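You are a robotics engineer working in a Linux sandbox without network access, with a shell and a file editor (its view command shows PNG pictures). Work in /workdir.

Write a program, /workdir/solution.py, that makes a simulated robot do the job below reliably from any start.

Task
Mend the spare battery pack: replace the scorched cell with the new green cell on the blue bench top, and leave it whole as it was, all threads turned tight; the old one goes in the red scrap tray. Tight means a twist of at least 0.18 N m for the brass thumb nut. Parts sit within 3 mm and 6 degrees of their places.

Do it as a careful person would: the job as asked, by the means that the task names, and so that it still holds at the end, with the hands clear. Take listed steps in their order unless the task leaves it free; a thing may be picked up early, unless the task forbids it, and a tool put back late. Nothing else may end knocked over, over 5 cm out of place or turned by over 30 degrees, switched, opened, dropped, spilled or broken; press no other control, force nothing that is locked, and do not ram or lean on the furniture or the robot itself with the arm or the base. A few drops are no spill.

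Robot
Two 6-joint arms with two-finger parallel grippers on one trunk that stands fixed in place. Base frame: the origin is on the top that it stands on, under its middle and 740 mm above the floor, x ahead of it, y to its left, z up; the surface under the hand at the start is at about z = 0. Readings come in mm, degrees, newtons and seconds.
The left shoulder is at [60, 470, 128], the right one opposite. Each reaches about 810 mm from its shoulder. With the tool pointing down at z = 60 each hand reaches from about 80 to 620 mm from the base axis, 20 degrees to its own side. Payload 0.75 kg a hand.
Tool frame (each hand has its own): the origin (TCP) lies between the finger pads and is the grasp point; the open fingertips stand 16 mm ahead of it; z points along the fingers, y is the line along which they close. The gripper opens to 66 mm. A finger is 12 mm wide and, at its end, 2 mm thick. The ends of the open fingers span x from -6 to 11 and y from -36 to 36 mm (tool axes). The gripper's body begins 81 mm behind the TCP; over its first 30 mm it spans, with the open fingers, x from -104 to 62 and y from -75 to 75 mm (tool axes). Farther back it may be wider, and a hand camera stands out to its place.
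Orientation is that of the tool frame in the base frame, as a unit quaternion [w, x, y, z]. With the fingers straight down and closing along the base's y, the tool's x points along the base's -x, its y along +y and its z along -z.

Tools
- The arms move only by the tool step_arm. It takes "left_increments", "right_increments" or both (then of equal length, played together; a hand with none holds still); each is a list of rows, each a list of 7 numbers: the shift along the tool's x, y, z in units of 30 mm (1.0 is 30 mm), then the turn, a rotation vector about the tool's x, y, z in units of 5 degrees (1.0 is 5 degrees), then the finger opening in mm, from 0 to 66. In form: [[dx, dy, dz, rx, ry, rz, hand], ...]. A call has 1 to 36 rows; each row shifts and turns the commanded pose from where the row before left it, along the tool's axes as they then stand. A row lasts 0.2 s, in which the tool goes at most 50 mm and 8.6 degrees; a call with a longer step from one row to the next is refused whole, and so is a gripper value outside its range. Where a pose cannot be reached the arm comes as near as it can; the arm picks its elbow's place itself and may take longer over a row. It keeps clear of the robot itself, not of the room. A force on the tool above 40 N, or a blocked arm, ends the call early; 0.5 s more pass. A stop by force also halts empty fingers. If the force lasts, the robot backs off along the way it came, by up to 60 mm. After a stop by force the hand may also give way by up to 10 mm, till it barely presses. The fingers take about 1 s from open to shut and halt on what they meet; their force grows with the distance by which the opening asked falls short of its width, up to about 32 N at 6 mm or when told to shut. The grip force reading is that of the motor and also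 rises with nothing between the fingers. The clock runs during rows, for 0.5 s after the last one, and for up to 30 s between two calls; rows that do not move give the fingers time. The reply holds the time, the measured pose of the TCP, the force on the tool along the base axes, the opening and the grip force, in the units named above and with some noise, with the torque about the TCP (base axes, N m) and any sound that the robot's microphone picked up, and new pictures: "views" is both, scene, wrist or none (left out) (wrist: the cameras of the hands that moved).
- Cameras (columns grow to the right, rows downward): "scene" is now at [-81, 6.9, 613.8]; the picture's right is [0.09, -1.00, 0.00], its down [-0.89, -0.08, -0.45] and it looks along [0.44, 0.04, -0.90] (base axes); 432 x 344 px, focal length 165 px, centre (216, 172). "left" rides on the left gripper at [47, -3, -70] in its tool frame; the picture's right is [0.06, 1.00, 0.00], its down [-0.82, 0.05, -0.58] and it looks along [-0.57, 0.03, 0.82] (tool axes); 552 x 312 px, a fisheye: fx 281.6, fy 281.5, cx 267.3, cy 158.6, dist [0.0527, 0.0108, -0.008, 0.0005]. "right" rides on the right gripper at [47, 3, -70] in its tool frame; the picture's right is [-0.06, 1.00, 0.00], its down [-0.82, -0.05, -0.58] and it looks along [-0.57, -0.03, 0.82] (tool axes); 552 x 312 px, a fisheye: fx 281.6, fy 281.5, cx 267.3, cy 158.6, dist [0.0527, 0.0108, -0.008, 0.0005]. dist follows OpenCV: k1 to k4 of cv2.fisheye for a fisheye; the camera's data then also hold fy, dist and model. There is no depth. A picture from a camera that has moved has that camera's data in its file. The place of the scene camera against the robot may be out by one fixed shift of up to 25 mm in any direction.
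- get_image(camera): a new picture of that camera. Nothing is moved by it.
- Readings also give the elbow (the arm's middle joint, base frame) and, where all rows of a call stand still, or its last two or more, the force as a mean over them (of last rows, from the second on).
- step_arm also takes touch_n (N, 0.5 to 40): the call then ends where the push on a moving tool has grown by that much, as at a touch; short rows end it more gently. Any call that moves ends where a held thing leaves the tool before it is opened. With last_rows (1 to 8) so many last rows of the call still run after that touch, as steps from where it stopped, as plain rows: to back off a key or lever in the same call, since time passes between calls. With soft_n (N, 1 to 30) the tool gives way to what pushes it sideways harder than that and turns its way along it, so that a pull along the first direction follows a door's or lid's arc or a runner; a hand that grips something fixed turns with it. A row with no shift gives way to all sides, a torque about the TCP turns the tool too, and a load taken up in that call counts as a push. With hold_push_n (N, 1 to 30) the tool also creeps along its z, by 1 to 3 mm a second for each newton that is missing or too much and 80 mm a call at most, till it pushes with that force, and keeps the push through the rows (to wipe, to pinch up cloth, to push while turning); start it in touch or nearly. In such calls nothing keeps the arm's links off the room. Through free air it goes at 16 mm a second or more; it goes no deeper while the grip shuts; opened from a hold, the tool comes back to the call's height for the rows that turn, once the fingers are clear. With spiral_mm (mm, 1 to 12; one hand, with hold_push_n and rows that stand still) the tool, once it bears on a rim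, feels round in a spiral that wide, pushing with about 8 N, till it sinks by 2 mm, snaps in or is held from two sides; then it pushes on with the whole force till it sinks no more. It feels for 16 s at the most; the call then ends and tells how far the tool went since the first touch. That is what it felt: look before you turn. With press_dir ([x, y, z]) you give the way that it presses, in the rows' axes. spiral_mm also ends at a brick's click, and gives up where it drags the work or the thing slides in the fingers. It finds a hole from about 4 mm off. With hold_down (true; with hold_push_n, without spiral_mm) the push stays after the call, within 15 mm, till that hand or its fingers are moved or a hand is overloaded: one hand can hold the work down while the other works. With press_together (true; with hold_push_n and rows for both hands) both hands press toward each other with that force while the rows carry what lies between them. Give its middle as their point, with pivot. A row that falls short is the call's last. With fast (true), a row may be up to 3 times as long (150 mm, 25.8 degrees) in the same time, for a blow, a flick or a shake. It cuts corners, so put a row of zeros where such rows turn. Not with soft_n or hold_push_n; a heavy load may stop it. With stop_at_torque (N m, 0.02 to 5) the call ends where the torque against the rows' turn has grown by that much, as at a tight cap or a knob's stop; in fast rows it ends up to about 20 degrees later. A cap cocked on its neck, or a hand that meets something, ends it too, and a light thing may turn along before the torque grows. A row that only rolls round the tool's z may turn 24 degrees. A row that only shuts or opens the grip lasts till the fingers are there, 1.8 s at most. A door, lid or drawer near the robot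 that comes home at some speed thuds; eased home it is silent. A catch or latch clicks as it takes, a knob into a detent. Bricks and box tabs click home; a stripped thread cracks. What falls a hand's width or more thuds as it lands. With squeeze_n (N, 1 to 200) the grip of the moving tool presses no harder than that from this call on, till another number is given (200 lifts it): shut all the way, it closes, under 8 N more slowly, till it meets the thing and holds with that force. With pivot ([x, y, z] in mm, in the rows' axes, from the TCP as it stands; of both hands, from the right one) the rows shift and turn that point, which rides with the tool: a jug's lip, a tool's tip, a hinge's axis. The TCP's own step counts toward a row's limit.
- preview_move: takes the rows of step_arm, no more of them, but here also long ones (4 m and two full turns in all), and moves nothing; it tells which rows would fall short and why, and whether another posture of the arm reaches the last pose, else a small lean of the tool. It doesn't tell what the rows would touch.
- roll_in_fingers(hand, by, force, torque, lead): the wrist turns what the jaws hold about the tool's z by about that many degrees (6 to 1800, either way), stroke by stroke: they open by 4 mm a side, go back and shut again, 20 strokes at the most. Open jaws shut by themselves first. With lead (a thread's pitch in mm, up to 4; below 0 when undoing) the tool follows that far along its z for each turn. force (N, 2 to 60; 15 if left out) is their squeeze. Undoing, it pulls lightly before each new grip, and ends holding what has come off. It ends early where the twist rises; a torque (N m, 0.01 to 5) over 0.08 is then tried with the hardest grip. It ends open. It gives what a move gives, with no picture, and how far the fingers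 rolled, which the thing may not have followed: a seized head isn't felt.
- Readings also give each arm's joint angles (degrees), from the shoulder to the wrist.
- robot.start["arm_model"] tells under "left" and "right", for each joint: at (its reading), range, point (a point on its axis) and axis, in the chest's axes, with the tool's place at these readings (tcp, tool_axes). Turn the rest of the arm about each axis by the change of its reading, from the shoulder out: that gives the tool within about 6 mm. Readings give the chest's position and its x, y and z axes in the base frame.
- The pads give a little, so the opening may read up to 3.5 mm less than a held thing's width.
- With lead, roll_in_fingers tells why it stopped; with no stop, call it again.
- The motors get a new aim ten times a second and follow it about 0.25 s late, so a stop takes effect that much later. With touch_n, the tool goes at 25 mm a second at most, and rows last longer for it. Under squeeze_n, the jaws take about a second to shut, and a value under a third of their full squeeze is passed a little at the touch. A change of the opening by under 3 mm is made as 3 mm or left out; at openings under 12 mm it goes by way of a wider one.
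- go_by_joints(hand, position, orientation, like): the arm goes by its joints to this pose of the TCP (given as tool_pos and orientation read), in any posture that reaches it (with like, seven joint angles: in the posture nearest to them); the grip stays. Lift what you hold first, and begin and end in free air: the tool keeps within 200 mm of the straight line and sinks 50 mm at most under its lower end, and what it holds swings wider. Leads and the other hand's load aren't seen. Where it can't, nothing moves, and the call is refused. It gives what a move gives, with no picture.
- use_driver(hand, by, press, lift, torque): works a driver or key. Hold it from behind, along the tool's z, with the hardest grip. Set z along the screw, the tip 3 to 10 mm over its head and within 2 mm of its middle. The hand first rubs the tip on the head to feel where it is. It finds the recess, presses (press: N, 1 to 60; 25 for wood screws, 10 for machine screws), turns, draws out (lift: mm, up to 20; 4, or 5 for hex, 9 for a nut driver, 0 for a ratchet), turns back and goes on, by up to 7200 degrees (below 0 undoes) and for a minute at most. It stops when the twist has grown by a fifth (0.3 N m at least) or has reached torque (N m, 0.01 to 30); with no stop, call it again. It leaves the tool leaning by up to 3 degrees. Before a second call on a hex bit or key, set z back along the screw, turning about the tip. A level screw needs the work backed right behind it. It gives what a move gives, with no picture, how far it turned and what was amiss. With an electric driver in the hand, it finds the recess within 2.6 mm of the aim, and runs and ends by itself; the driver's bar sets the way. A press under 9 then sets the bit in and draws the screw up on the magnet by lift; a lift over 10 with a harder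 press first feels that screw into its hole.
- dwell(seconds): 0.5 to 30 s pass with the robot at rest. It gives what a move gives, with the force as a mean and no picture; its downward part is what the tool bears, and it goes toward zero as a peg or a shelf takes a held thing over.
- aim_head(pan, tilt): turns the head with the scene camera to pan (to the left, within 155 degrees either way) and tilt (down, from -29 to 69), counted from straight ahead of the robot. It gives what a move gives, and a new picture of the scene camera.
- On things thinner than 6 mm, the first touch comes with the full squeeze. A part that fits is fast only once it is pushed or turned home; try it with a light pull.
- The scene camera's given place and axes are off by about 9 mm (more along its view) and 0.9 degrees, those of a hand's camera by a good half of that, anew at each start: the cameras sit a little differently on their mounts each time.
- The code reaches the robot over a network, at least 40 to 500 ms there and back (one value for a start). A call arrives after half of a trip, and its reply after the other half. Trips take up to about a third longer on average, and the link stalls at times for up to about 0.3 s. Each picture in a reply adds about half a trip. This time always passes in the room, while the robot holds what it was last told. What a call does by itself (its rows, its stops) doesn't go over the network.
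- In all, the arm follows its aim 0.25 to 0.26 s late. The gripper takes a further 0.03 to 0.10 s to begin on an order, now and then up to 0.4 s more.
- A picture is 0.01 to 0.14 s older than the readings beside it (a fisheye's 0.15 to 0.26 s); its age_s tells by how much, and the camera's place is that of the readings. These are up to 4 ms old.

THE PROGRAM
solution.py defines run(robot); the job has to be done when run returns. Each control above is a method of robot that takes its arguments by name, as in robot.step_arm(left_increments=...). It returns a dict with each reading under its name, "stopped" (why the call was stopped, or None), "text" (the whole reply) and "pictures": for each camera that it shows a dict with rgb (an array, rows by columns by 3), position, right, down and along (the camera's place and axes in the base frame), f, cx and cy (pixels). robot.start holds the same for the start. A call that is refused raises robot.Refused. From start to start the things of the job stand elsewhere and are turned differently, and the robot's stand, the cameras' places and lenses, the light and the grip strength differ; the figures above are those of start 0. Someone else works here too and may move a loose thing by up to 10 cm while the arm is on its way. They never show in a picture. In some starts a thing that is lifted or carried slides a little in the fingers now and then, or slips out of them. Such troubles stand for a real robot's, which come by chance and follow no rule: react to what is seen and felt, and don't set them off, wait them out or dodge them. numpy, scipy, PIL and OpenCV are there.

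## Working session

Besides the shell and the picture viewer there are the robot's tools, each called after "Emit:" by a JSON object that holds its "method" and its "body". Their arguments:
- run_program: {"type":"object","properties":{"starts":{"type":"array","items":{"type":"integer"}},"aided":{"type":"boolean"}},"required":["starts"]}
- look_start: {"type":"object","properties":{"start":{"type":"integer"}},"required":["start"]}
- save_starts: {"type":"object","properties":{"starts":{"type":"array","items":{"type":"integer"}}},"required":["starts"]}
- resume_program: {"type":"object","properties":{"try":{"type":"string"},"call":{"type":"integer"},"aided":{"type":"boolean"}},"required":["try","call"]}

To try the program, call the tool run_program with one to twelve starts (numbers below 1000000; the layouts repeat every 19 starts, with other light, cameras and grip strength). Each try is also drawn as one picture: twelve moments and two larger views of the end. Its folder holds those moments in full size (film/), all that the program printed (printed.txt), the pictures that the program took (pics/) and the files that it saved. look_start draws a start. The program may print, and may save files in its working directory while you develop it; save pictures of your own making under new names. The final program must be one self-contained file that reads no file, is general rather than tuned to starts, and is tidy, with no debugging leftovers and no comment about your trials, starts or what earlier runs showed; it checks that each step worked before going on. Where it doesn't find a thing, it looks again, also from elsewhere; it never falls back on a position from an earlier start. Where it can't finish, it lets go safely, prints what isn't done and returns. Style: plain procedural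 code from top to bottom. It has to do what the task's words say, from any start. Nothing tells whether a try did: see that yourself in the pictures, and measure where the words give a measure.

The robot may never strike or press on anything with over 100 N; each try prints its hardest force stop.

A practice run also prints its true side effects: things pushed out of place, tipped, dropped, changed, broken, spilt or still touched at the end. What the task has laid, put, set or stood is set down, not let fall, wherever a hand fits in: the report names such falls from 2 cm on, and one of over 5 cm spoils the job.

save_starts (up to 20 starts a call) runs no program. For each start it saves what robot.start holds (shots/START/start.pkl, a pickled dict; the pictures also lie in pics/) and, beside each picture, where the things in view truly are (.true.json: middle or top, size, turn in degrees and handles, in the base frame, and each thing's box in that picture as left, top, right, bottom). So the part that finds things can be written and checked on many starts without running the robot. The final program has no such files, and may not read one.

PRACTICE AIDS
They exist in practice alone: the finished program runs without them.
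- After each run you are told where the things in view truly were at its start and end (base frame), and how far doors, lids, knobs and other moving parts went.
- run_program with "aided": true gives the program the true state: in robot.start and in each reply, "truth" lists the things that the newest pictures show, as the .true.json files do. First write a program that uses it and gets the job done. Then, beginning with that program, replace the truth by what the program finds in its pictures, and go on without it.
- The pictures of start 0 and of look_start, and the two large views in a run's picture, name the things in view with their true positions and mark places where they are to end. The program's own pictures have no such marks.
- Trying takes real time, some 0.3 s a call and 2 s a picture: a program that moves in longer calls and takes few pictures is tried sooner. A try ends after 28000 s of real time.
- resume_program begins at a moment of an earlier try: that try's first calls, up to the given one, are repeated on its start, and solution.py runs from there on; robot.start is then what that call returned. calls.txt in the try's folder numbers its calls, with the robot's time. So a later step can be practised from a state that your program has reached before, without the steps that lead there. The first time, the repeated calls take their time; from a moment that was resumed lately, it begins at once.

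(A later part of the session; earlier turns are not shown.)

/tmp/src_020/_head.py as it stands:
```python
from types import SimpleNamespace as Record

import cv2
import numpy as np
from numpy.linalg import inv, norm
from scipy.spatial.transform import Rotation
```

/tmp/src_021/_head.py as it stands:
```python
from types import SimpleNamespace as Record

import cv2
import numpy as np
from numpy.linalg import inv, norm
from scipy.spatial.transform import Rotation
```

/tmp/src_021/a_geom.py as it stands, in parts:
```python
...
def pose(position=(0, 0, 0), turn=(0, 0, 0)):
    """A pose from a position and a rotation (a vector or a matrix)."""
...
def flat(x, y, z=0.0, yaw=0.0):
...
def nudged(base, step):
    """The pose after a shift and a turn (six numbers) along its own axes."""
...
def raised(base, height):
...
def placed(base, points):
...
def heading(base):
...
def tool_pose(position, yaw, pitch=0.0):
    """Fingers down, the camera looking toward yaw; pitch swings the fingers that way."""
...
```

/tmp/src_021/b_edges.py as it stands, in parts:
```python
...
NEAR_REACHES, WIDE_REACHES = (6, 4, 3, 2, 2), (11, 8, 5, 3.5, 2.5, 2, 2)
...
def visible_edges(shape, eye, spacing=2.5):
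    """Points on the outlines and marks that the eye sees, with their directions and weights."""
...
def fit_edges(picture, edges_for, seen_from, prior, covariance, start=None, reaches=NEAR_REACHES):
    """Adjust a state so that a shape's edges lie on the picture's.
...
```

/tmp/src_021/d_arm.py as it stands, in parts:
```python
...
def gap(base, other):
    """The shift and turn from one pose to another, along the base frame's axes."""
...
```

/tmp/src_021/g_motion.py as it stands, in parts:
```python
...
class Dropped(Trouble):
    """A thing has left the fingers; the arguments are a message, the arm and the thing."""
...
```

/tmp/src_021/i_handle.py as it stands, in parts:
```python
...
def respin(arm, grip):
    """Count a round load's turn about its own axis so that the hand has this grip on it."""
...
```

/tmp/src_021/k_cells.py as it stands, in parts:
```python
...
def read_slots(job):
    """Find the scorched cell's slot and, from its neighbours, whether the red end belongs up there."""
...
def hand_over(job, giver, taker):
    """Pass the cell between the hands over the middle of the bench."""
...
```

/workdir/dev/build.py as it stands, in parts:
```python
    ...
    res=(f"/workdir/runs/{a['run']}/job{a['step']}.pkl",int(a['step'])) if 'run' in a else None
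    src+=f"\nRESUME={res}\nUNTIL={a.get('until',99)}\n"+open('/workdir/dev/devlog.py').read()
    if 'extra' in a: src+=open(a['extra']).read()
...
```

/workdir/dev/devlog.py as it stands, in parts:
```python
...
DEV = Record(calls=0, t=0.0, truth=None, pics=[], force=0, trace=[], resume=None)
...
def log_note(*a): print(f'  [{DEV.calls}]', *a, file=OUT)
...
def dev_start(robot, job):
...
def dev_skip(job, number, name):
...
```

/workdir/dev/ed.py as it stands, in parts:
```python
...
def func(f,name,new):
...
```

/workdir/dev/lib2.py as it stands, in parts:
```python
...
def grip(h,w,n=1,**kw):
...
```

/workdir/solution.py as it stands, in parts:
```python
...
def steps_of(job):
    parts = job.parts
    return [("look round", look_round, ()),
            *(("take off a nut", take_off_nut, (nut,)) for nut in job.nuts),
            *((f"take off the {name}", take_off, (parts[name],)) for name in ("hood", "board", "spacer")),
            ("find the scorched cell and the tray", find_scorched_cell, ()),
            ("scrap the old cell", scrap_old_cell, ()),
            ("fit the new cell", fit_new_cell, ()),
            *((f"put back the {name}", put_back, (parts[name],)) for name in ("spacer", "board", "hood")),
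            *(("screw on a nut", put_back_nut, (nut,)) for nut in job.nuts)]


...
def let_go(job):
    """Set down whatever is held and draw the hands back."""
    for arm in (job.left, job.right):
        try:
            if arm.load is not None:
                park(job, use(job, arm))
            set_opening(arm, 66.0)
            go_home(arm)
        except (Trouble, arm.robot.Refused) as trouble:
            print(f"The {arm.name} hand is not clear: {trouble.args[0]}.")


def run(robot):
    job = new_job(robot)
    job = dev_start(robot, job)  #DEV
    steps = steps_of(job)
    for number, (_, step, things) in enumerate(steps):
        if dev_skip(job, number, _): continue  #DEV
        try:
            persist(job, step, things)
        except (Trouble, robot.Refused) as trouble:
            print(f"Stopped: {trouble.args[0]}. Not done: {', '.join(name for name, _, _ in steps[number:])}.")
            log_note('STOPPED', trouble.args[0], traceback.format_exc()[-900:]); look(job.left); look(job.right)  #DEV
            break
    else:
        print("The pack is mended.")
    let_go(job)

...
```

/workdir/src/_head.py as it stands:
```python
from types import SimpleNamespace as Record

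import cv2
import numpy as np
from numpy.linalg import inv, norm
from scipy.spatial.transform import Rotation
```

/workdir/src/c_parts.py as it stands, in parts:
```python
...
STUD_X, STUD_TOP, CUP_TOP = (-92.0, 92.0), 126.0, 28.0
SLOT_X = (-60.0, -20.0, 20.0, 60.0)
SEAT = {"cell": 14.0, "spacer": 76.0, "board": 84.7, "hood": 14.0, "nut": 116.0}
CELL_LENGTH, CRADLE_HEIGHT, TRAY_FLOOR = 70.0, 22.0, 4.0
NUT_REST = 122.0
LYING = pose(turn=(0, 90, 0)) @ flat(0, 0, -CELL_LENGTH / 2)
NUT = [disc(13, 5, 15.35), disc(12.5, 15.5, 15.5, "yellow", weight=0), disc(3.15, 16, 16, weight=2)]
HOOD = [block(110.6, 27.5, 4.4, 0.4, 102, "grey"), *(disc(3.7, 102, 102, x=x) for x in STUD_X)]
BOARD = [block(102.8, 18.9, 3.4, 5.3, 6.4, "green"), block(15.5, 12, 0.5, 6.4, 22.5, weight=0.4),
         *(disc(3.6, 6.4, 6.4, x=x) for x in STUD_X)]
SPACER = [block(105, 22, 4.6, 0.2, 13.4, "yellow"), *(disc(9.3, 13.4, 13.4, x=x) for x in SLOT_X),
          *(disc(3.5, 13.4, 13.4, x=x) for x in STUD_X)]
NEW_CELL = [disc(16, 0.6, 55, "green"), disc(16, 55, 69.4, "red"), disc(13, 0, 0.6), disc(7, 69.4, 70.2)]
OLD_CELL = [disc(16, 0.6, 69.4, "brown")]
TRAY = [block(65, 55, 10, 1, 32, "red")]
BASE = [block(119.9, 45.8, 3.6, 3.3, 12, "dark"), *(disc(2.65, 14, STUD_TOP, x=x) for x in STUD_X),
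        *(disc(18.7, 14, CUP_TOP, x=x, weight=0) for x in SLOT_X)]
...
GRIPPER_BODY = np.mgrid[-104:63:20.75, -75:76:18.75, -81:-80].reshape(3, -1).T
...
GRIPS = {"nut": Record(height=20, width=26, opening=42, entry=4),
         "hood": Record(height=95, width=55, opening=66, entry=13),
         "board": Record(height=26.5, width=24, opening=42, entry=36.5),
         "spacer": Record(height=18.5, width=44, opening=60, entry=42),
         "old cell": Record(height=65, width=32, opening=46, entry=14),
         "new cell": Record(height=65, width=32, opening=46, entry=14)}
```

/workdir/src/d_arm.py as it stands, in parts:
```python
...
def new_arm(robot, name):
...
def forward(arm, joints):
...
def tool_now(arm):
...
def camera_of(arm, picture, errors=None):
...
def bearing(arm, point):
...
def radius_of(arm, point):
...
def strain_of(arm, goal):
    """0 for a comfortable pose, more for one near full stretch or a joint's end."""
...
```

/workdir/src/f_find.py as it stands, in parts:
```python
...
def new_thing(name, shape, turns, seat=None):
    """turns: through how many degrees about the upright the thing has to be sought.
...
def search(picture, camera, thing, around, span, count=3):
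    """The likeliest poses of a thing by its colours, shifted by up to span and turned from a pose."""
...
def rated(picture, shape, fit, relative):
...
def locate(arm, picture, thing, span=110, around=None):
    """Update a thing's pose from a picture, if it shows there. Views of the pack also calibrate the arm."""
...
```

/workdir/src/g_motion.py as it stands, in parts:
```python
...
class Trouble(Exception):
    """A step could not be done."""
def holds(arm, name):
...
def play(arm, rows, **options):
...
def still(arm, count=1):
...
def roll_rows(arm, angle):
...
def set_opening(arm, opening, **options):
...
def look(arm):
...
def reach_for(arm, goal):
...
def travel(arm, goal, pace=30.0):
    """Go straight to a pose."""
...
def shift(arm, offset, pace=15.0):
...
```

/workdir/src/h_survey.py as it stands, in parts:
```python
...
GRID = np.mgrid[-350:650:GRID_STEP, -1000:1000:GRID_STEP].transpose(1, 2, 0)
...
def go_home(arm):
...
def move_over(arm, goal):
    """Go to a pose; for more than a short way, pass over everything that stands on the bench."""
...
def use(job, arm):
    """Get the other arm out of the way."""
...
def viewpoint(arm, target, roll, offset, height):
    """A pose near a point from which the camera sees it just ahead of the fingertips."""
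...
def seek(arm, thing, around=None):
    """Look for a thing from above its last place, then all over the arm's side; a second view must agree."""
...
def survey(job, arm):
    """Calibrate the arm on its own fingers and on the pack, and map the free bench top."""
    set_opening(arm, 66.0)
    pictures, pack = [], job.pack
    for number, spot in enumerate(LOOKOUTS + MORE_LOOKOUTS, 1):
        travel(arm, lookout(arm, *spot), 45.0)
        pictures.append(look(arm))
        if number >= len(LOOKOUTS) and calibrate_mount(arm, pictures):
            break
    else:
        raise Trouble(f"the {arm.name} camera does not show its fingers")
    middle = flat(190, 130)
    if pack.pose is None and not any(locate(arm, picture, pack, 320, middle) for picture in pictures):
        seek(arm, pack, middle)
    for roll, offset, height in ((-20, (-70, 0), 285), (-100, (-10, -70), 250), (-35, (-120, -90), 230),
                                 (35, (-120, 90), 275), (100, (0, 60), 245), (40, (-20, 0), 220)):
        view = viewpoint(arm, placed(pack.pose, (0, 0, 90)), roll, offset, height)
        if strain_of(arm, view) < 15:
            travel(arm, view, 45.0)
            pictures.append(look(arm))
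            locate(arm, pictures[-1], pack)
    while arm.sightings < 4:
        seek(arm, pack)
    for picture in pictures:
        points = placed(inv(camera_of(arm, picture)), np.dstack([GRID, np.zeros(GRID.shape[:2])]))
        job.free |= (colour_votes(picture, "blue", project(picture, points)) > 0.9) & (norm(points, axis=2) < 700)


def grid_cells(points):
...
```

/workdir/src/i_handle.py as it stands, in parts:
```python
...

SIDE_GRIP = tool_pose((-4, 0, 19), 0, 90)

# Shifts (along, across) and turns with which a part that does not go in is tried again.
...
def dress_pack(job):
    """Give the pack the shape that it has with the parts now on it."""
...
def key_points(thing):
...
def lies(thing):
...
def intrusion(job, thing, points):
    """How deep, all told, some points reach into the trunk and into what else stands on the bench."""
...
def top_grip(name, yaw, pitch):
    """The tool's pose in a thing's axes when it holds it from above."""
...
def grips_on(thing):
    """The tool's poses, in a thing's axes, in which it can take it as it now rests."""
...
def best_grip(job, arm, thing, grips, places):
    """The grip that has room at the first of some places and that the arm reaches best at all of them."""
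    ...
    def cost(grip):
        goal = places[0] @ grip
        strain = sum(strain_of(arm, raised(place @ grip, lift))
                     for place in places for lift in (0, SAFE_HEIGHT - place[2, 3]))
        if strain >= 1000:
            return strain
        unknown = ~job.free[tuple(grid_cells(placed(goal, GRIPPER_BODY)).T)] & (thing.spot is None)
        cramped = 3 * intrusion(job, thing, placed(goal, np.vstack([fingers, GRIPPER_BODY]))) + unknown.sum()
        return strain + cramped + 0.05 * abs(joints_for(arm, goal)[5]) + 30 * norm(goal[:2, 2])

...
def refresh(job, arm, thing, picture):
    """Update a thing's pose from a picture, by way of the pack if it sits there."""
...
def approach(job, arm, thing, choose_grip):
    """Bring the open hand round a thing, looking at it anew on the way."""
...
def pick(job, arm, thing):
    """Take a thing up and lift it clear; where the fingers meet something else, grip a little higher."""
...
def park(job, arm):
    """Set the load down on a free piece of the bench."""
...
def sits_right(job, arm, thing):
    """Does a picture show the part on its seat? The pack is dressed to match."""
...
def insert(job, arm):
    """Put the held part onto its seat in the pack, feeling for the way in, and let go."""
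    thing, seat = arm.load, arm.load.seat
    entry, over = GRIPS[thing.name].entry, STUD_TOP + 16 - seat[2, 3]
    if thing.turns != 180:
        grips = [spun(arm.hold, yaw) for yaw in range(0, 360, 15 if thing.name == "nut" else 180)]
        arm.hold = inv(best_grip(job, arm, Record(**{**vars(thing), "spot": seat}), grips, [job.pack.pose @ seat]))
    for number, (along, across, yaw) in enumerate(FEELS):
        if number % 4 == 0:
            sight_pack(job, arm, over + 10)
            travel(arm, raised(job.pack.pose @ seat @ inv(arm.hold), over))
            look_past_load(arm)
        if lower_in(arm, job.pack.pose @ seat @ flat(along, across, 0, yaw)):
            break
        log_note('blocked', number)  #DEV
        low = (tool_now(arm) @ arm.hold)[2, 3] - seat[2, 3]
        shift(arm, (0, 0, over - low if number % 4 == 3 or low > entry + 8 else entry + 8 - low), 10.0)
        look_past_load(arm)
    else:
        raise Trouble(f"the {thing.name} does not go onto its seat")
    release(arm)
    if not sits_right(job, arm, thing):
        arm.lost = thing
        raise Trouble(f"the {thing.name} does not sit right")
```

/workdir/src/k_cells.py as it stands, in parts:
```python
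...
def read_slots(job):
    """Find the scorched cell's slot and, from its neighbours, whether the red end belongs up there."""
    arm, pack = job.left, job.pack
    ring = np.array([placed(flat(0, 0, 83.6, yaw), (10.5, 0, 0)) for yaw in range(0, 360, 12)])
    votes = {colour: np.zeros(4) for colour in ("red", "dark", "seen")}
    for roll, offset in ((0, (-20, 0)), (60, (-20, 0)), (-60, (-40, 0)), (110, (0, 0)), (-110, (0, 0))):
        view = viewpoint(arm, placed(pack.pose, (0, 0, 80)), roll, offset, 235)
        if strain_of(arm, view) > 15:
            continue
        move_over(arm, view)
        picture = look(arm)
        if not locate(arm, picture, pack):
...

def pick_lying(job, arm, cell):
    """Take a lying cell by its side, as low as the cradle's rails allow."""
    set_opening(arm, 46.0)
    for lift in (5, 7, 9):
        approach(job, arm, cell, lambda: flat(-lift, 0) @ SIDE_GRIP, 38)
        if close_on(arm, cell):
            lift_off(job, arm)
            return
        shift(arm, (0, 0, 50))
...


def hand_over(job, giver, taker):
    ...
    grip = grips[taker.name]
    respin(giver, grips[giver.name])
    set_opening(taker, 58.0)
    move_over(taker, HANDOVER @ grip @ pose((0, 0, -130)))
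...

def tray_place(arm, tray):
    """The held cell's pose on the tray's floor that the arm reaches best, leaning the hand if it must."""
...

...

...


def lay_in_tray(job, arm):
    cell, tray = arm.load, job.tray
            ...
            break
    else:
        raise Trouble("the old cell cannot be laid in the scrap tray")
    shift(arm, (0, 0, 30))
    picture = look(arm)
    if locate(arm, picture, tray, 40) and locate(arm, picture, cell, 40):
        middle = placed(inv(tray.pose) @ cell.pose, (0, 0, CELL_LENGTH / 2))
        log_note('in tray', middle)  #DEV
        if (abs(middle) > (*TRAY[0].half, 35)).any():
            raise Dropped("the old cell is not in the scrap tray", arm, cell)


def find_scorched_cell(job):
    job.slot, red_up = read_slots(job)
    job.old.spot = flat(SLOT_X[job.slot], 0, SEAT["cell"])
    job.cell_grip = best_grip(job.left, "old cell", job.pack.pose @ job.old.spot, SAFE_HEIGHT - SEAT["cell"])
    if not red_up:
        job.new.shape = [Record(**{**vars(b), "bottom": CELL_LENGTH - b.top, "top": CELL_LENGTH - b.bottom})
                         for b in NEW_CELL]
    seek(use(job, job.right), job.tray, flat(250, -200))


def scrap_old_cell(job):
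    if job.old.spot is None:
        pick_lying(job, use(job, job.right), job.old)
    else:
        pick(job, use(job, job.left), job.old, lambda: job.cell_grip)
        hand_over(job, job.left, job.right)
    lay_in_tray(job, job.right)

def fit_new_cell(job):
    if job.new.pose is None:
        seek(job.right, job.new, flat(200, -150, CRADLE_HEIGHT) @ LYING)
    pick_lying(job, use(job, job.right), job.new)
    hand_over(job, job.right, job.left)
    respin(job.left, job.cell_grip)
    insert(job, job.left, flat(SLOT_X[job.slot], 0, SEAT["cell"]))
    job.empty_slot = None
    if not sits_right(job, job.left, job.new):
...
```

```bash
cd /workdir; python3 - <<'EOF'
import sys; sys.path.insert(0,'/workdir/dev'); from ed import *
sub('i_handle','''        unknown = ~job.free[tuple(grid_cells(placed(goal, GRIPPER_BODY)).T)] & (thing.spot is None)
''','''        unknown = ~job.open_air[tuple(grid_cells(placed(goal, GRIPPER_BODY)).T)]
''')
func('i_handle','spun','''
def spun(hold, grip):
    """A hold on a round thing, with its turn about its own axis counted so that the hand has this grip."""
    return hold @ flat(0, 0, 0, -heading(grip @ hold))
''')
sub('i_handle','''        grips = [spun(arm.hold, yaw) for yaw in range(0, 360, 15 if thing.name == "nut" else 180)]
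        arm.hold = inv(best_grip(job, arm, Record(**{**vars(thing), "spot": seat}), grips, [job.pack.pose @ seat]))
''','''        grips = [inv(spun(arm.hold, top_grip(thing.name, yaw, 0)))
                 for yaw in range(0, 360, 15 if thing.name == "nut" else 180)]
        arm.hold = inv(best_grip(job, arm, thing, grips, [job.pack.pose @ seat]))
''')
sub('h_survey','''(norm(points, axis=2) < 700)
''','''(norm(points, axis=2) < 700)
    job.open_air = cv2.morphologyEx(job.free.astype(np.uint8), cv2.MORPH_CLOSE, np.ones((35, 35))) > 0
''')
sub('k_cells','SIDE_GRIP = tool_pose((-4, 0, 19), 0, 90)\n','')
func('k_cells','pick_lying','')
sub('k_cells','    respin(giver, grips[giver.name])\n','    giver.hold = spun(giver.hold, grips[giver.name])\n')
sub('k_cells','''def tray_place(arm, tray):''','''def fetch_cell(job, cell, arm):
    """Get a cell into one hand: the left takes it standing, the right lying, and they pass it on if need be."""
    if cell.spot is not None:
        cell.pose = job.pack.pose @ cell.spot
    first = use(job, job.right if lies(cell) else job.left)
    pick(job, first, cell)
    if first is not arm:
        hand_over(job, first, arm)


def tray_place(arm, tray):''')
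sub('k_cells','''        middle = placed(inv(tray.pose) @ cell.pose, (0, 0, CELL_LENGTH / 2))
        log_note('in tray', middle)  #DEV
        if (abs(middle) > (*TRAY[0].half, 35)).any():
            raise Dropped("the old cell is not in the scrap tray", arm, cell)
''','''        if not in_tray(job):
            raise Trouble("the old cell is not in the scrap tray")
''')
sub('k_cells','''def lay_in_tray(job, arm):''','''def in_tray(job):
    middle = placed(inv(job.tray.pose) @ job.old.pose, (0, 0, CELL_LENGTH / 2))
    log_note('in tray', middle)  #DEV
    return (abs(middle) < (*TRAY[0].half, 42)).all()


def lay_in_tray(job, arm):''')
sub('k_cells','''    if locate(arm, picture, tray, 40) and locate(arm, picture, cell, 40):
        if not in_tray(job):
            raise''','''    if locate(arm, picture, tray, 40) and locate(arm, picture, cell, 40) and not in_tray(job):
        raise''')
func('k_cells','find_scorched_cell','''
def find_scorched_cell(job):
    slot, red_up = read_slots(job)
    old = job.old
    old.spot = old.seat = job.new.seat = flat(SLOT_X[slot], 0, SEAT["cell"])
    old.pose = job.pack.pose @ old.spot
    job.cell_grip = best_grip(job, job.left, old, grips_on(old), [old.pose])
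    if not red_up:
        job.new.shape = [Record(**{**vars(b), "bottom": CELL_LENGTH - b.top, "top": CELL_LENGTH - b.bottom})
                         for b in NEW_CELL]
    seek(use(job, job.right), job.tray, flat(250, -200))
''')
func('k_cells','scrap_old_cell','''
def scrap_old_cell(job):
    if not in_tray(job):
        fetch_cell(job, job.old, job.right)
        lay_in_tray(job, job.right)
''')
func('k_cells','fit_new_cell','''
def fit_new_cell(job):
    if job.new.pose is None:
        seek(use(job, job.right), job.new, flat(200, -150, CRADLE_HEIGHT) @ LYING)
    if job.new.spot is None:
        fetch_cell(job, job.new, job.left)
        insert(job, job.left)
''')
sub('k_cells','    arm, pack = job.left, job.pack\n','    arm, pack = use(job, job.left), job.pack\n')
sub('k_cells','''    if cell.spot is not None:
        cell.pose = job.pack.pose @ cell.spot
    first''','''    first''')
EOF
cat > src/j_nuts.py <<'EOF'

# ------------------------------------------------------------------ the thumb nuts

def nut_arm(job, nut):
    point = (job.pack.pose @ nut.seat)[:3, 3]
    left, right = radius_of(job.left, point), radius_of(job.right, point)
    return job.left if left < 480 or left < right else job.right


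def rolled_grip(arm, nut, roll):
    """The grip on a nut's axis at which the last joint is turned by about roll, anticlockwise from above."""
    yaw = bearing(arm, nut.pose[:3, 3]) + roll - arm.spin * arm.errors[5] - heading(nut.pose)
    return tool_pose((0, 0, GRIPS["nut"].height), yaw)


def roll_range(arm, nut):
    """The widest span of the last joint over which the gripper's body keeps clear of the trunk."""
    rolls = np.arange(-155, 156, 5.0)
    trunk = np.array([inv(nut.pose @ rolled_grip(arm, nut, roll))[:2, 3] for roll in rolls])
    clear = norm(trunk - np.clip(trunk, (-90, -55), (50, 55)), axis=1) > 40
    ends = np.flatnonzero(np.diff(np.r_[False, clear, False])).reshape(-1, 2)
    if not len(ends):
        raise Trouble("a nut is too near the robot's trunk")
    first, last = ends[np.diff(ends).argmax()]
    return rolls[first], rolls[last - 1]


def nut_height(job, arm, nut):
    """Rise off a nut and measure how high it sits on its stud, where the lines of sight from two sides cross."""
    low, high = roll_range(arm, nut)
    shift(arm, (0, 0, 32))
    feet, slopes = [], []
    for roll in np.clip((low + high) / 2 + np.array([-85, 85]), low, high):
        travel(arm, raised(nut.pose @ rolled_grip(arm, nut, roll), 32) @ pose((10, 0, 0)))
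        picture = look(arm)
        if not (refresh(job, arm, nut, picture) and locate(arm, picture, nut, 15)):
            nut.spot, arm.lost = None, nut
            dress_pack(job)
            raise Trouble("a nut does not show on its stud")
        top, eye = placed(inv(job.pack.pose), [placed(nut.pose, (0, 0, 16)), camera_of(arm, picture)[:3, 3]])
        slopes.append((eye - top)[:2] / (eye - top)[2])
        feet.append(top[:2] - slopes[-1] * (top[2] - 16))
    apart = slopes[0] - slopes[1]
    height = (feet[1] - feet[0]) @ apart / (apart @ apart)
    log_note('nut height', round(height, 1), norm(apart))  #DEV
    nut.spot = raised(nut.seat, np.clip(height, SEAT["nut"], NUT_REST) - NUT_REST)
    dress_pack(job)
    return height


def turn_nut(job, arm, nut, turns):
    """Turn a nut stroke by stroke, down the stud if turns > 0; True once the twist rises on the way down."""
    set_opening(arm, 56.0)
    approach(job, arm, nut, lambda: rolled_grip(arm, nut, roll_range(arm, nut)[int(turns > 0)]))
    stroke = np.sign(turns) * np.ptp(roll_range(arm, nut))
    for _ in range(int(np.ceil(360 * turns / stroke))):
        set_opening(arm, 0.0, squeeze_n=25)
        if not holds(arm, "nut"):
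            set_opening(arm, 42.0)
            return False
        play(arm, roll_rows(arm, stroke), **({"stop_at_torque": 0.1} if turns > 0 else {}))
        if arm.stopped:
            set_opening(arm, 38.0)
            return turns > 0
        sink = nut.spot[2, 3] - np.clip(nut.spot[2, 3] - stroke / 360, SEAT["nut"], NUT_REST)
        nut.spot, arm.opening = raised(nut.spot, -sink), 38.0
        play(arm, still(arm) + [[0, 0, sink / 30, 0, 0, 0, arm.opening]] + roll_rows(arm, -stroke))
        arm.aim = arm.joints if arm.stopped else reach_for(
            arm, raised(forward(arm, arm.aim + arm.errors[:6]), -sink))
    return False


def unscrew(job, arm, nut):
    for _ in range(4):
        turn_nut(job, arm, nut, nut.spot[2, 3] - NUT_REST - 0.7)
        dress_pack(job)
        if nut_height(job, arm, nut) > NUT_REST - 1.3:
            return
    raise Trouble("a nut does not come undone")


def tighten(job, arm, nut):
    """Twist a seated nut in small steps, with the hardest grip, until the readings show it tight."""
    set_opening(arm, 56.0)
    approach(job, arm, nut, lambda: rolled_grip(arm, nut, np.dot(roll_range(arm, nut), (0.3, 0.7))))
    start, tight = tool_now(arm), False
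    for _ in range(3):
        set_opening(arm, 0.0, squeeze_n=200)
        twists = []
        while holds(arm, "nut") and len(twists) < 20 and not tight:
            arm.aim = arm.aim + (0, 0, 0, 0, 0, 3 * arm.spin)
            play(arm, roll_rows(arm, 3) + still(arm, 3))
            twists.append(-arm.twist)
            log_note('twist', round(arm.twist, 2), arm.joints[5], arm.width)  #DEV
            tight = sum(twists[-2:]) / 2 > 0.27 or sum(twists[-5:]) / 5 > 0.22
        set_opening(arm, 38.0)
        if tight:
            break
        travel(arm, start)
    shift(arm, (0, 0, 45))
    return tight


def screw_down(job, arm, nut):
    for _ in range(4):
        stuck = turn_nut(job, arm, nut, nut.spot[2, 3] - SEAT["nut"] + 2.0)
        dress_pack(job)
        if nut_height(job, arm, nut) < SEAT["nut"] + 2 and stuck and tighten(job, arm, nut):
            return
    raise Trouble("a nut does not turn tight")
EOF
cat > src/k_lost.py <<'EOF'

# ------------------------------------------------------------------ when something falls

LEVELS = (0, 14, 28, 48, 70, 88, 116)


def rests_of(thing):
    """The poses in which a thing comes to rest on a level surface."""
    return [raised(LYING, 16) @ flat(0, 0, 0), np.eye(4)] if "cell" in thing.name else [np.eye(4)]


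def fit_across(arm, pictures, thing, place):
    """Fit a pose to several pictures in turn; gives how many agree, their merit and the pose."""
    state, doubt, merits = np.zeros(6), np.diag([8.0, 8, 7, 7, 7, 7]) ** 2, []
    for picture in pictures:
        relative = inv(camera_of(arm, picture)) @ place
        fit = fit_edges(picture, lambda eye: visible_edges(thing.shape, eye), lambda step: nudged(relative, step),
                        state, doubt + np.diag([1, 1, 1, 0.3, 0.3, 0.3]), reaches=WIDE_REACHES)
        if rated(picture, thing.shape, fit, nudged(relative, fit.state)).good:
            state, doubt = fit.state, fit.covariance
            merits.append(fit.merit)
    return len(merits), sum(merits), nudged(place, state)


def look_below(job, arm, thing):
    """Look from three sides for a thing under the place where it was lost, on the bench or on the pack."""
    below, pictures, found = flat(*thing.pose[:2, 3], 0, heading(thing.pose)), [], []
    for roll in (0, 85, -85):
        view = viewpoint(arm, placed(below, (0, 0, 40)), roll, (-30, 0), 280)
        if strain_of(arm, view) < 15:
            move_over(arm, view)
            pictures.append(look(arm))
    near_pack = norm(gap(below, job.pack.pose)[:2]) < 250
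    for first, picture in enumerate(pictures):
        for rest in rests_of(thing):
            for level in LEVELS if near_pack else LEVELS[:1]:
                for place in search(picture, camera_of(arm, picture), thing, raised(below @ rest, level), 160, 1):
                    found.append(fit_across(arm, pictures[first:] + pictures[:first], thing, place))
    middle = [(0, 0, max(b.top for b in thing.shape) - 6)]
    found = [(merit, place) for count, merit, place in found
             if count >= 2 and intrusion(job, thing, placed(place, middle)) < 4]
    log_note('below', [(round(merit), place[:3, 3].round(), round(place[2, 2], 2)) for merit, place in found])  #DEV
    if found:
        thing.pose = max(found, key=lambda entry: entry[0])[1]
    return bool(found)


def find_lost(job, arm):
    """Find where a thing has come to rest that fell from a hand: on the bench, on the pack or on its seat."""
    thing = arm.lost
    set_opening(use(job, arm), 66.0)
    if not look_below(job, arm, thing):
        seek(arm, thing, flat(*thing.pose[:2, 3], 0, heading(thing.pose)) @ rests_of(thing)[0])
    arm.lost = None
    points = key_points(thing)
    if norm(placed(thing.pose, points) - placed(job.pack.pose @ thing.seat, points), axis=1).max() < 8:
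        sits_right(job, arm, thing)


def take_stock(job):
    """Set down what is held and find what has fallen."""
    for arm in (job.left, job.right):
        if arm.load is not None:
            park(job, use(job, arm))
            seek(arm, job.pack)
        if arm.lost is not None:
            find_lost(job, arm)
EOF
cat > src/l_run.py <<'EOF'

# ------------------------------------------------------------------ the job

def new_job(robot):
    job = Record(left=new_arm(robot, "left"), right=new_arm(robot, "right"), pack=new_thing("pack", BASE, 180),
                 old=new_thing("old cell", OLD_CELL, 360), new=new_thing("new cell", NEW_CELL, 360),
                 tray=new_thing("scrap tray", TRAY, 180), free=np.zeros(GRID.shape[:2], bool),
                 nuts=[new_thing("nut", NUT, 0, flat(x, 0, NUT_REST)) for x in STUD_X],
                 parts={name: new_thing(name, shape, 180, flat(0, 0, SEAT[name]))
                        for name, shape in (("spacer", SPACER), ("board", BOARD), ("hood", HOOD))})
    job.pack.doubt = np.array([8, 8, 0.3, 0.15, 0.15, 4])
    for nut in job.nuts:
        nut.spot = raised(nut.seat, SEAT["nut"] - NUT_REST)
    dress_pack(job)
    return job


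def look_round(job):
    go_home(job.right)
    survey(job, job.left)
    go_home(job.left)
    survey(job, job.right)
    for thing in [*job.parts.values(), *job.nuts]:
        thing.pose = job.pack.pose @ thing.spot


def take_off_nut(job, nut):
    arm = use(job, nut_arm(job, nut))
    if nut.spot is not None:
        unscrew(job, arm, nut)
    pick(job, arm, nut)
    park(job, arm)


def take_off(job, part):
    pick(job, use(job, job.left), part)
    park(job, job.left)


def put_back(job, part):
    if part.spot is None:
        pick(job, use(job, job.left), part)
        insert(job, job.left)


def put_back_nut(job, nut):
    if nut.spot is None:
        arm = use(job, min((job.left, job.right), key=lambda arm: radius_of(arm, nut.pose[:3, 3])))
        pick(job, arm, nut)
        insert(job, arm)
    screw_down(job, use(job, nut_arm(job, nut)), nut)


def steps_of(job):
    parts = job.parts
    return [("look round", look_round, ()),
            *(("take off a nut", take_off_nut, (nut,)) for nut in job.nuts),
            *((f"take off the {name}", take_off, (parts[name],)) for name in ("hood", "board", "spacer")),
            ("find the scorched cell and the tray", find_scorched_cell, ()),
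            ("scrap the old cell", scrap_old_cell, ()),
            ("fit the new cell", fit_new_cell, ()),
            *((f"put back the {name}", put_back, (parts[name],)) for name in ("spacer", "board", "hood")),
            *(("screw on a nut", put_back_nut, (nut,)) for nut in job.nuts)]


def persist(job, step, things):
    """Do a step; after a slip or a hitch, take stock and begin it again."""
    for tries_left in (3, 2, 1, 0):
        try:
            take_stock(job)
            return step(job, *things)
        except Trouble as trouble:
            if not tries_left:
                raise
            print(f"Trying again: {trouble}.")
            log_note('! AGAIN', trouble)  #DEV


def let_go(job):
    """Set down whatever is held and draw the hands back."""
    for arm in (job.left, job.right):
        try:
            if arm.load is not None:
                park(job, use(job, arm))
            set_opening(arm, 66.0)
            go_home(arm)
        except (Trouble, arm.robot.Refused) as trouble:
            print(f"The {arm.name} hand is not clear: {trouble}.")


def run(robot):
    job = new_job(robot)
    job = dev_start(robot, job)  #DEV
    steps = steps_of(job)
    for number, (_, step, things) in enumerate(steps):
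        if dev_skip(job, number, _): continue  #DEV
        try:
            persist(job, step, things)
        except (Trouble, robot.Refused) as trouble:
            print(f"Stopped: {trouble}. Not done: {', '.join(name for name, _, _ in steps[number:])}.")
            log_note('STOPPED', trouble.args[0], traceback.format_exc()[-900:]); look(job.left); look(job.right)  #DEV
            break
    else:
        print("The pack is mended.")
    let_go(job)
EOF
python3 dev/build.py && python3 dev/lint.py
```

```text
1743 lines
unused local along in visible_edges
unused local brightness in calibrate_mount
unused local score in search
unused local loose in locate_load
unused local plan in footprint
unused local vacant in dress_pack
unused local middle in look_below
unused ['RESUME', 'os']
long lines [1699, 1705, 1706, 1708, 1711, 1713, 1714, 1725, 1737, 1743]
```

```bash
cd /workdir && ls && wc -l src/*.py solution.py && ls runs | tail -30
```

```text
dev
pics
runs
shots
solution.py
src
start0
     8 src/_head.py
    60 src/a_geom.py
   178 src/b_edges.py
    34 src/c_parts.py
   108 src/d_arm.py
    81 src/e_vision.py
   175 src/f_find.py
   164 src/g_motion.py
   168 src/h_survey.py
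   290 src/i_handle.py
   110 src/j_nuts.py
   139 src/k_cells.py
    67 src/k_lost.py
   105 src/l_run.py
  1743 solution.py
  3430 total
016_start0
017_start0
018_start0
019_start0
019_start1
019_start4
020_start0
020_start1
020_start10
020_start11
020_start12
020_start2
020_start3
020_start5
020_start6
020_start7
020_start8
020_start9
021_start0
021_start12
021_start13
021_start14
021_start15
021_start16
021_start17
021_start18
021_start2
021_start3
021_start4
021_start9
```

```bash
cd /workdir && cat src/_head.py src/a_geom.py src/b_edges.py src/c_parts.py
```

```text
from types import SimpleNamespace as Record

import cv2
import numpy as np
from numpy.linalg import inv, norm
from scipy.spatial.transform import Rotation


# ------------------------------------------------------------------ geometry
# Poses are 4 x 4 matrices in millimetres; angles are in degrees.

def rotation(vector):
    return cv2.Rodrigues(np.radians(np.asarray(vector, float)))[0]


def rotation_vector(matrix):
    return Rotation.from_matrix(matrix[:3, :3]).as_rotvec(degrees=True)


def pose(position=(0, 0, 0), turn=(0, 0, 0)):
    """A pose from a position and a rotation (a vector or a matrix)."""
    result = np.eye(4)
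    result[:3, :3] = turn if np.ndim(turn) == 2 else rotation(turn)
    result[:3, 3] = position
    return result


def flat(x, y, z=0.0, yaw=0.0):
    return pose((x, y, z), (0, 0, yaw))


def nudged(base, step):
    """The pose after a shift and a turn (six numbers) along its own axes."""
    return base @ pose(step[:3], step[3:])


def difference(base, other):
    """The six numbers that nudge base onto other."""
    between = inv(base) @ other
    return np.r_[between[:3, 3], rotation_vector(between)]


def raised(base, height):
    return flat(0, 0, height) @ base


def placed(base, points):
    return np.asarray(points, float) @ base[:3, :3].T + base[:3, 3]


def heading(base):
    return np.degrees(np.arctan2(base[1, 0], base[0, 0]))


def wrapped(angle):
    return (angle + 180) % 360 - 180


def tool_pose(position, yaw, pitch=0.0):
    """Fingers down, the camera looking toward yaw; pitch swings the fingers that way."""
    return flat(*position, yaw) @ pose(turn=(0, 180 - pitch, 0))


def squared(matrix):
    left, _, right = np.linalg.svd(np.array(matrix, float))
    return left @ right


# ------------------------------------------------------------------ shapes and their edges
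# A shape is a list of upright blocks with rounded corners; one without height is a mark.
# A block's weight tells how much its edges count in a fit.

NEAR_REACHES, WIDE_REACHES = (6, 4, 3, 2, 2), (11, 8, 5, 3.5, 2.5, 2, 2)


def block(half_x, half_y, corner, bottom, top, colour=None, x=0.0, weight=1.0):
    return Record(half=np.array([half_x, half_y], float), corner=corner, bottom=bottom, top=top,
                  colour=colour, middle=np.array([x, 0.0]), weight=weight)


def disc(radius, bottom, top, colour=None, x=0.0, weight=1.0):
    return block(radius, radius, radius, bottom, top, colour, x, weight)


def lifted(shape, height, x=0.0, weight=1.0):
    return [Record(**{**vars(b), "bottom": b.bottom + height, "top": b.top + height,
                      "middle": b.middle + (x, 0), "weight": b.weight * weight}) for b in shape]


def outline(b, spacing):
    """Points round a block and their outward normals, in plan."""
    inner = b.half - b.corner
    count = max(3, int(np.pi / 2 * b.corner / spacing * 1.5))
    points, normals = [], []
    for quarter, signs in enumerate(((1, 1), (-1, 1), (-1, -1), (1, -1))):
        angles = (quarter + (np.arange(count) + 0.5) / count) * np.pi / 2
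        arc = np.c_[np.cos(angles), np.sin(angles)]
        side = np.array([-np.sin(quarter * np.pi / 2), np.cos(quarter * np.pi / 2)])
        length = 2 * inner[quarter % 2]
        steps = int(length / spacing)
        along = np.outer((np.arange(steps) + 0.5) * length / max(steps, 1), (-side[1], side[0]))
        points += [inner * signs + b.corner * arc, inner * signs + b.corner * side + along]
        normals += [arc, np.tile(side, (steps, 1))]
    return np.vstack(points) + b.middle, np.vstack(normals)


def hidden_by(b, points, eye):
    """Which points does the block hide from the eye?"""
    rays = eye - points
    rays[np.abs(rays) < 1e-9] = 1e-9
    low = (np.r_[b.middle - b.half, b.bottom] + 0.05 - points) / rays
    high = (np.r_[b.middle + b.half, b.top] - 0.05 - points) / rays
    enter, leave = np.minimum(low, high).max(1), np.maximum(low, high).min(1)
    if b.corner == b.half[0]:
        offset = points[:, :2] - b.middle
        square = (rays[:, :2] ** 2).sum(1)
        nearest = -(offset * rays[:, :2]).sum(1) / square
        depth = nearest ** 2 - ((offset ** 2).sum(1) - b.corner ** 2) / square
        enter = np.maximum(enter, nearest - np.sqrt(np.maximum(depth, 0)))
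        leave = np.minimum(leave, nearest + np.sqrt(np.maximum(depth, 0)))
    return (leave > np.maximum(enter, 0) + 1e-6) & (enter < 1)


def visible_edges(shape, eye, spacing=2.5):
    """Points on the outlines and marks that the eye sees, with their directions and weights."""
    found = []
    for b in shape:
        if not b.weight:
            continue
        plan, normals = outline(b, spacing)
        facing = ((eye[:2] - plan) * normals).sum(1) > 0
        along = np.c_[-normals[:, 1], normals[:, 0], np.zeros(len(plan))]
        rims = [(b.top, facing != (eye[2] > b.top)), (b.bottom, facing != (eye[2] < b.bottom))]
        if b.top == b.bottom:
            rims = [(b.top, np.ones(len(plan), bool))]
        points = [np.c_[plan, np.full(len(plan), z)][shown] for z, shown in rims]
        directions = [along[shown] for _, shown in rims]
        heights = np.arange(b.bottom + spacing / 2, b.top, spacing)
        for k in np.flatnonzero(facing != np.roll(facing, 1)):
            centre = plan[k] - b.corner * normals[k]
            to_eye = eye[:2] - centre
            angle = np.arctan2(to_eye[1], to_eye[0]) + (-1 if facing[k] else 1) * np.arccos(
                min(1.0, b.corner / norm(to_eye)))
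            rim = centre + b.corner * np.array([np.cos(angle), np.sin(angle)])
            points.append(np.c_[np.tile(rim, (len(heights), 1)), heights])
            directions.append(np.tile((0.0, 0.0, 1.0), (len(heights), 1)))
        points, directions = np.vstack(points), np.vstack(directions)
        shown = np.ones(len(points), bool)
        for other in shape:
            if other is not b and other.top > other.bottom:
                shown &= ~hidden_by(other, points, eye)
        found.append((points[shown], directions[shown], np.full(shown.sum(), b.weight)))
    return [np.concatenate(part) for part in zip(*found)]


def project(picture, points):
    """Pixels of points given in the camera's axes."""
    lens = picture.lens
    radius = np.hypot(points[..., 0], points[..., 1]) + 1e-9
    if lens.get("model") == "fisheye":
        angle = np.arctan2(radius, points[..., 2])
        spread = angle * np.polyval([*lens["dist"][::-1], 1], np.minimum(angle, 1.4) ** 2)
    else:
        spread = radius / np.maximum(points[..., 2], 1e-3)
    focal = (lens["f"], lens.get("fy", lens["f"]))
    return points[..., :2] * (spread / radius)[..., None] * focal + (lens["cx"], lens["cy"])


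def sample(image, pixels):
    grid = np.clip(pixels, -1e4, 1e4).astype(np.float32)
    return cv2.remap(image, grid if grid.ndim == 3 else grid[:, None], None, cv2.INTER_LINEAR)


def nearest_edges(picture, pixels, normals, reach):
    """How far along each normal the likeliest edge lies, how strong it is and whether it can be seen."""
    steps = np.arange(-reach - 1, reach + 1.01, 0.5)
    lines = pixels[:, None] + steps[:, None] * normals[:, None]
    across = (normals[:, ::-1] * (1.2, -1.2))[:, None]
    profile = sum(sample(picture.rgb, lines + side * across) for side in (-1, 0, 1)) / 3
    slope = norm(profile[:, 2:] - profile[:, :-2], axis=2)
    steps, clear = steps[1:-1], sample(picture.clear, lines)[:, 1:-1] > 0.99
    peak = np.zeros_like(clear)
    peak[:, 1:-1] = (slope[:, 1:-1] >= slope[:, :-2]) & (slope[:, 1:-1] > slope[:, 2:])
    merit = (peak & clear) * np.sqrt(slope) * np.exp(-(steps / reach) ** 2)
    rows, best = np.arange(len(pixels)), np.clip(merit.argmax(1), 1, len(steps) - 2)
    before, top, after = (slope[rows, best + k] for k in (-1, 0, 1))
    offset = steps[best] + np.clip((before - after) / np.minimum(before - 2 * top + after, -1e-6), -2, 2) / 4
    return offset, top * (merit[rows, best] > 0), clear[:, len(steps) // 2]


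def edge_pixels(picture, relative, points, directions):
    """Where edge points fall in the picture, and the directions across them there."""
    pixels = project(picture, placed(relative, points))
    tangents = project(picture, placed(relative, points + 0.1 * directions)) - pixels
    return pixels, tangents[:, ::-1] * (1, -1) / (norm(tangents, axis=1, keepdims=True) + 1e-12)


def slide_to_edges(picture, shape, relative):
    """The shift along a long shape's x that best brings its crosswise edges onto the picture's."""
    points, directions, _ = visible_edges(shape, inv(relative)[:3, 3])
    crosswise = abs(directions[:, 0]) < 0.7
    shifts, scores = np.arange(-60, 60.1, 1.0), []
    for shift in shifts:
        pixels, normals = edge_pixels(picture, relative, points[crosswise] + (shift, 0, 0), directions[crosswise])
        step = norm(sample(picture.rgb, pixels + 1.5 * normals) - sample(picture.rgb, pixels - 1.5 * normals), axis=2)
        scores.append(((np.minimum(step / 25, 1) - 0.5) * sample(picture.clear, pixels)).sum())
    return shifts[np.argmax(scores)]


def fit_edges(picture, edges_for, seen_from, prior, covariance, start=None, reaches=NEAR_REACHES):
    """Adjust a state so that a shape's edges lie on the picture's.

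    seen_from(state) is the shape's pose in the camera's axes, edges_for(eye) its edges.
    """
    stiffness = inv(covariance)
    state = np.array(prior if start is None else start, float)
    result = Record(state=state, covariance=covariance, support=0.0, share=0.0)
    for reach in reaches:
        relative = seen_from(state)
        points, directions, worth = edges_for(inv(relative)[:3, 3])
        if len(points) < 8:
            return result
        pixels, normals = edge_pixels(picture, relative, points, directions)
        offsets, strength, clear = nearest_edges(picture, pixels, normals, reach)
        used = clear & (strength > 2.5)
        if used.sum() < 8:
            return result
        by_pose = np.stack([((project(picture, placed(nudged(relative, step), points)) - pixels)
                             * normals).sum(1) for step in np.eye(6) * 0.01], 1) / 0.01
        by_state = np.stack([difference(relative, seen_from(state + step))
                             for step in np.eye(len(state)) * 0.01], 1) / 0.01
        slopes, width = by_pose @ by_state, max(0.6, 0.3 * reach)
        trust = used * worth * np.minimum(strength / 12, 1) / width ** 2 / max(2, worth[used].sum() / 60)
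        change = np.zeros(len(state))
        for _ in range(5):
            weights = trust / (1 + ((offsets - slopes @ change) / width) ** 2) ** 2
            normal = slopes.T @ (slopes * weights[:, None]) + stiffness
            change = np.linalg.solve(normal, slopes.T @ (weights * offsets) - stiffness @ (state - prior))
        state = state + change
    agree = used * np.exp(-((offsets - slopes @ change) / 1.3) ** 2) * np.minimum(strength / 6, 1)
    crosswise = clear & (abs(directions[:, 0]) < 0.7)
    share = min(agree.sum() / clear.sum(), (agree[crosswise].sum() + 2) / (crosswise.sum() + 2))
    strain = (state - prior) @ stiffness @ (state - prior)
    return Record(state=state, covariance=inv(normal), share=share, support=share * agree.sum() - strain)



# ------------------------------------------------------------------ the things of the job
# Each shape has its origin under its middle and its x along its length.

STUD_X, STUD_TOP, CUP_TOP = (-92.0, 92.0), 126.0, 28.0
SLOT_X = (-60.0, -20.0, 20.0, 60.0)
SEAT = {"cell": 14.0, "spacer": 76.0, "board": 84.7, "hood": 14.0, "nut": 116.0}
CELL_LENGTH, CRADLE_HEIGHT, TRAY_FLOOR = 70.0, 22.0, 4.0
NUT_REST = 122.0
LYING = pose(turn=(0, 90, 0)) @ flat(0, 0, -CELL_LENGTH / 2)

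NUT = [disc(13, 5, 15.35), disc(12.5, 15.5, 15.5, "yellow", weight=0), disc(3.15, 16, 16, weight=2)]
HOOD = [block(110.6, 27.5, 4.4, 0.4, 102, "grey"), *(disc(3.7, 102, 102, x=x) for x in STUD_X)]
BOARD = [block(102.8, 18.9, 3.4, 5.3, 6.4, "green"), block(15.5, 12, 0.5, 6.4, 22.5, weight=0.4),
         *(disc(3.6, 6.4, 6.4, x=x) for x in STUD_X)]
SPACER = [block(105, 22, 4.6, 0.2, 13.4, "yellow"), *(disc(9.3, 13.4, 13.4, x=x) for x in SLOT_X),
          *(disc(3.5, 13.4, 13.4, x=x) for x in STUD_X)]
NEW_CELL = [disc(16, 0.6, 55, "green"), disc(16, 55, 69.4, "red"), disc(13, 0, 0.6), disc(7, 69.4, 70.2)]
OLD_CELL = [disc(16, 0.6, 69.4, "brown")]
TRAY = [block(65, 55, 10, 1, 32, "red")]
BASE = [block(119.9, 45.8, 3.6, 3.3, 12, "dark"), *(disc(2.65, 14, STUD_TOP, x=x) for x in STUD_X),
        *(disc(18.7, 14, CUP_TOP, x=x, weight=0) for x in SLOT_X)]

TRUNK = [disc(66, 0, 110), disc(38, 110, 600)]
GRIPPER_BODY = np.mgrid[-104:63:20.75, -75:76:18.75, -81:-80].reshape(3, -1).T

# How each is held from above: the tool's height over its foot, its width, the opening that frees it,
# and how high over its seat it first meets the studs or the cup's rim.
GRIPS = {"nut": Record(height=20, width=26, opening=42, entry=4),
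         "hood": Record(height=95, width=55, opening=66, entry=13),
         "board": Record(height=26.5, width=24, opening=42, entry=36.5),
         "spacer": Record(height=18.5, width=44, opening=60, entry=42),
         "old cell": Record(height=65, width=32, opening=46, entry=14),
         "new cell": Record(height=65, width=32, opening=46, entry=14)}
```

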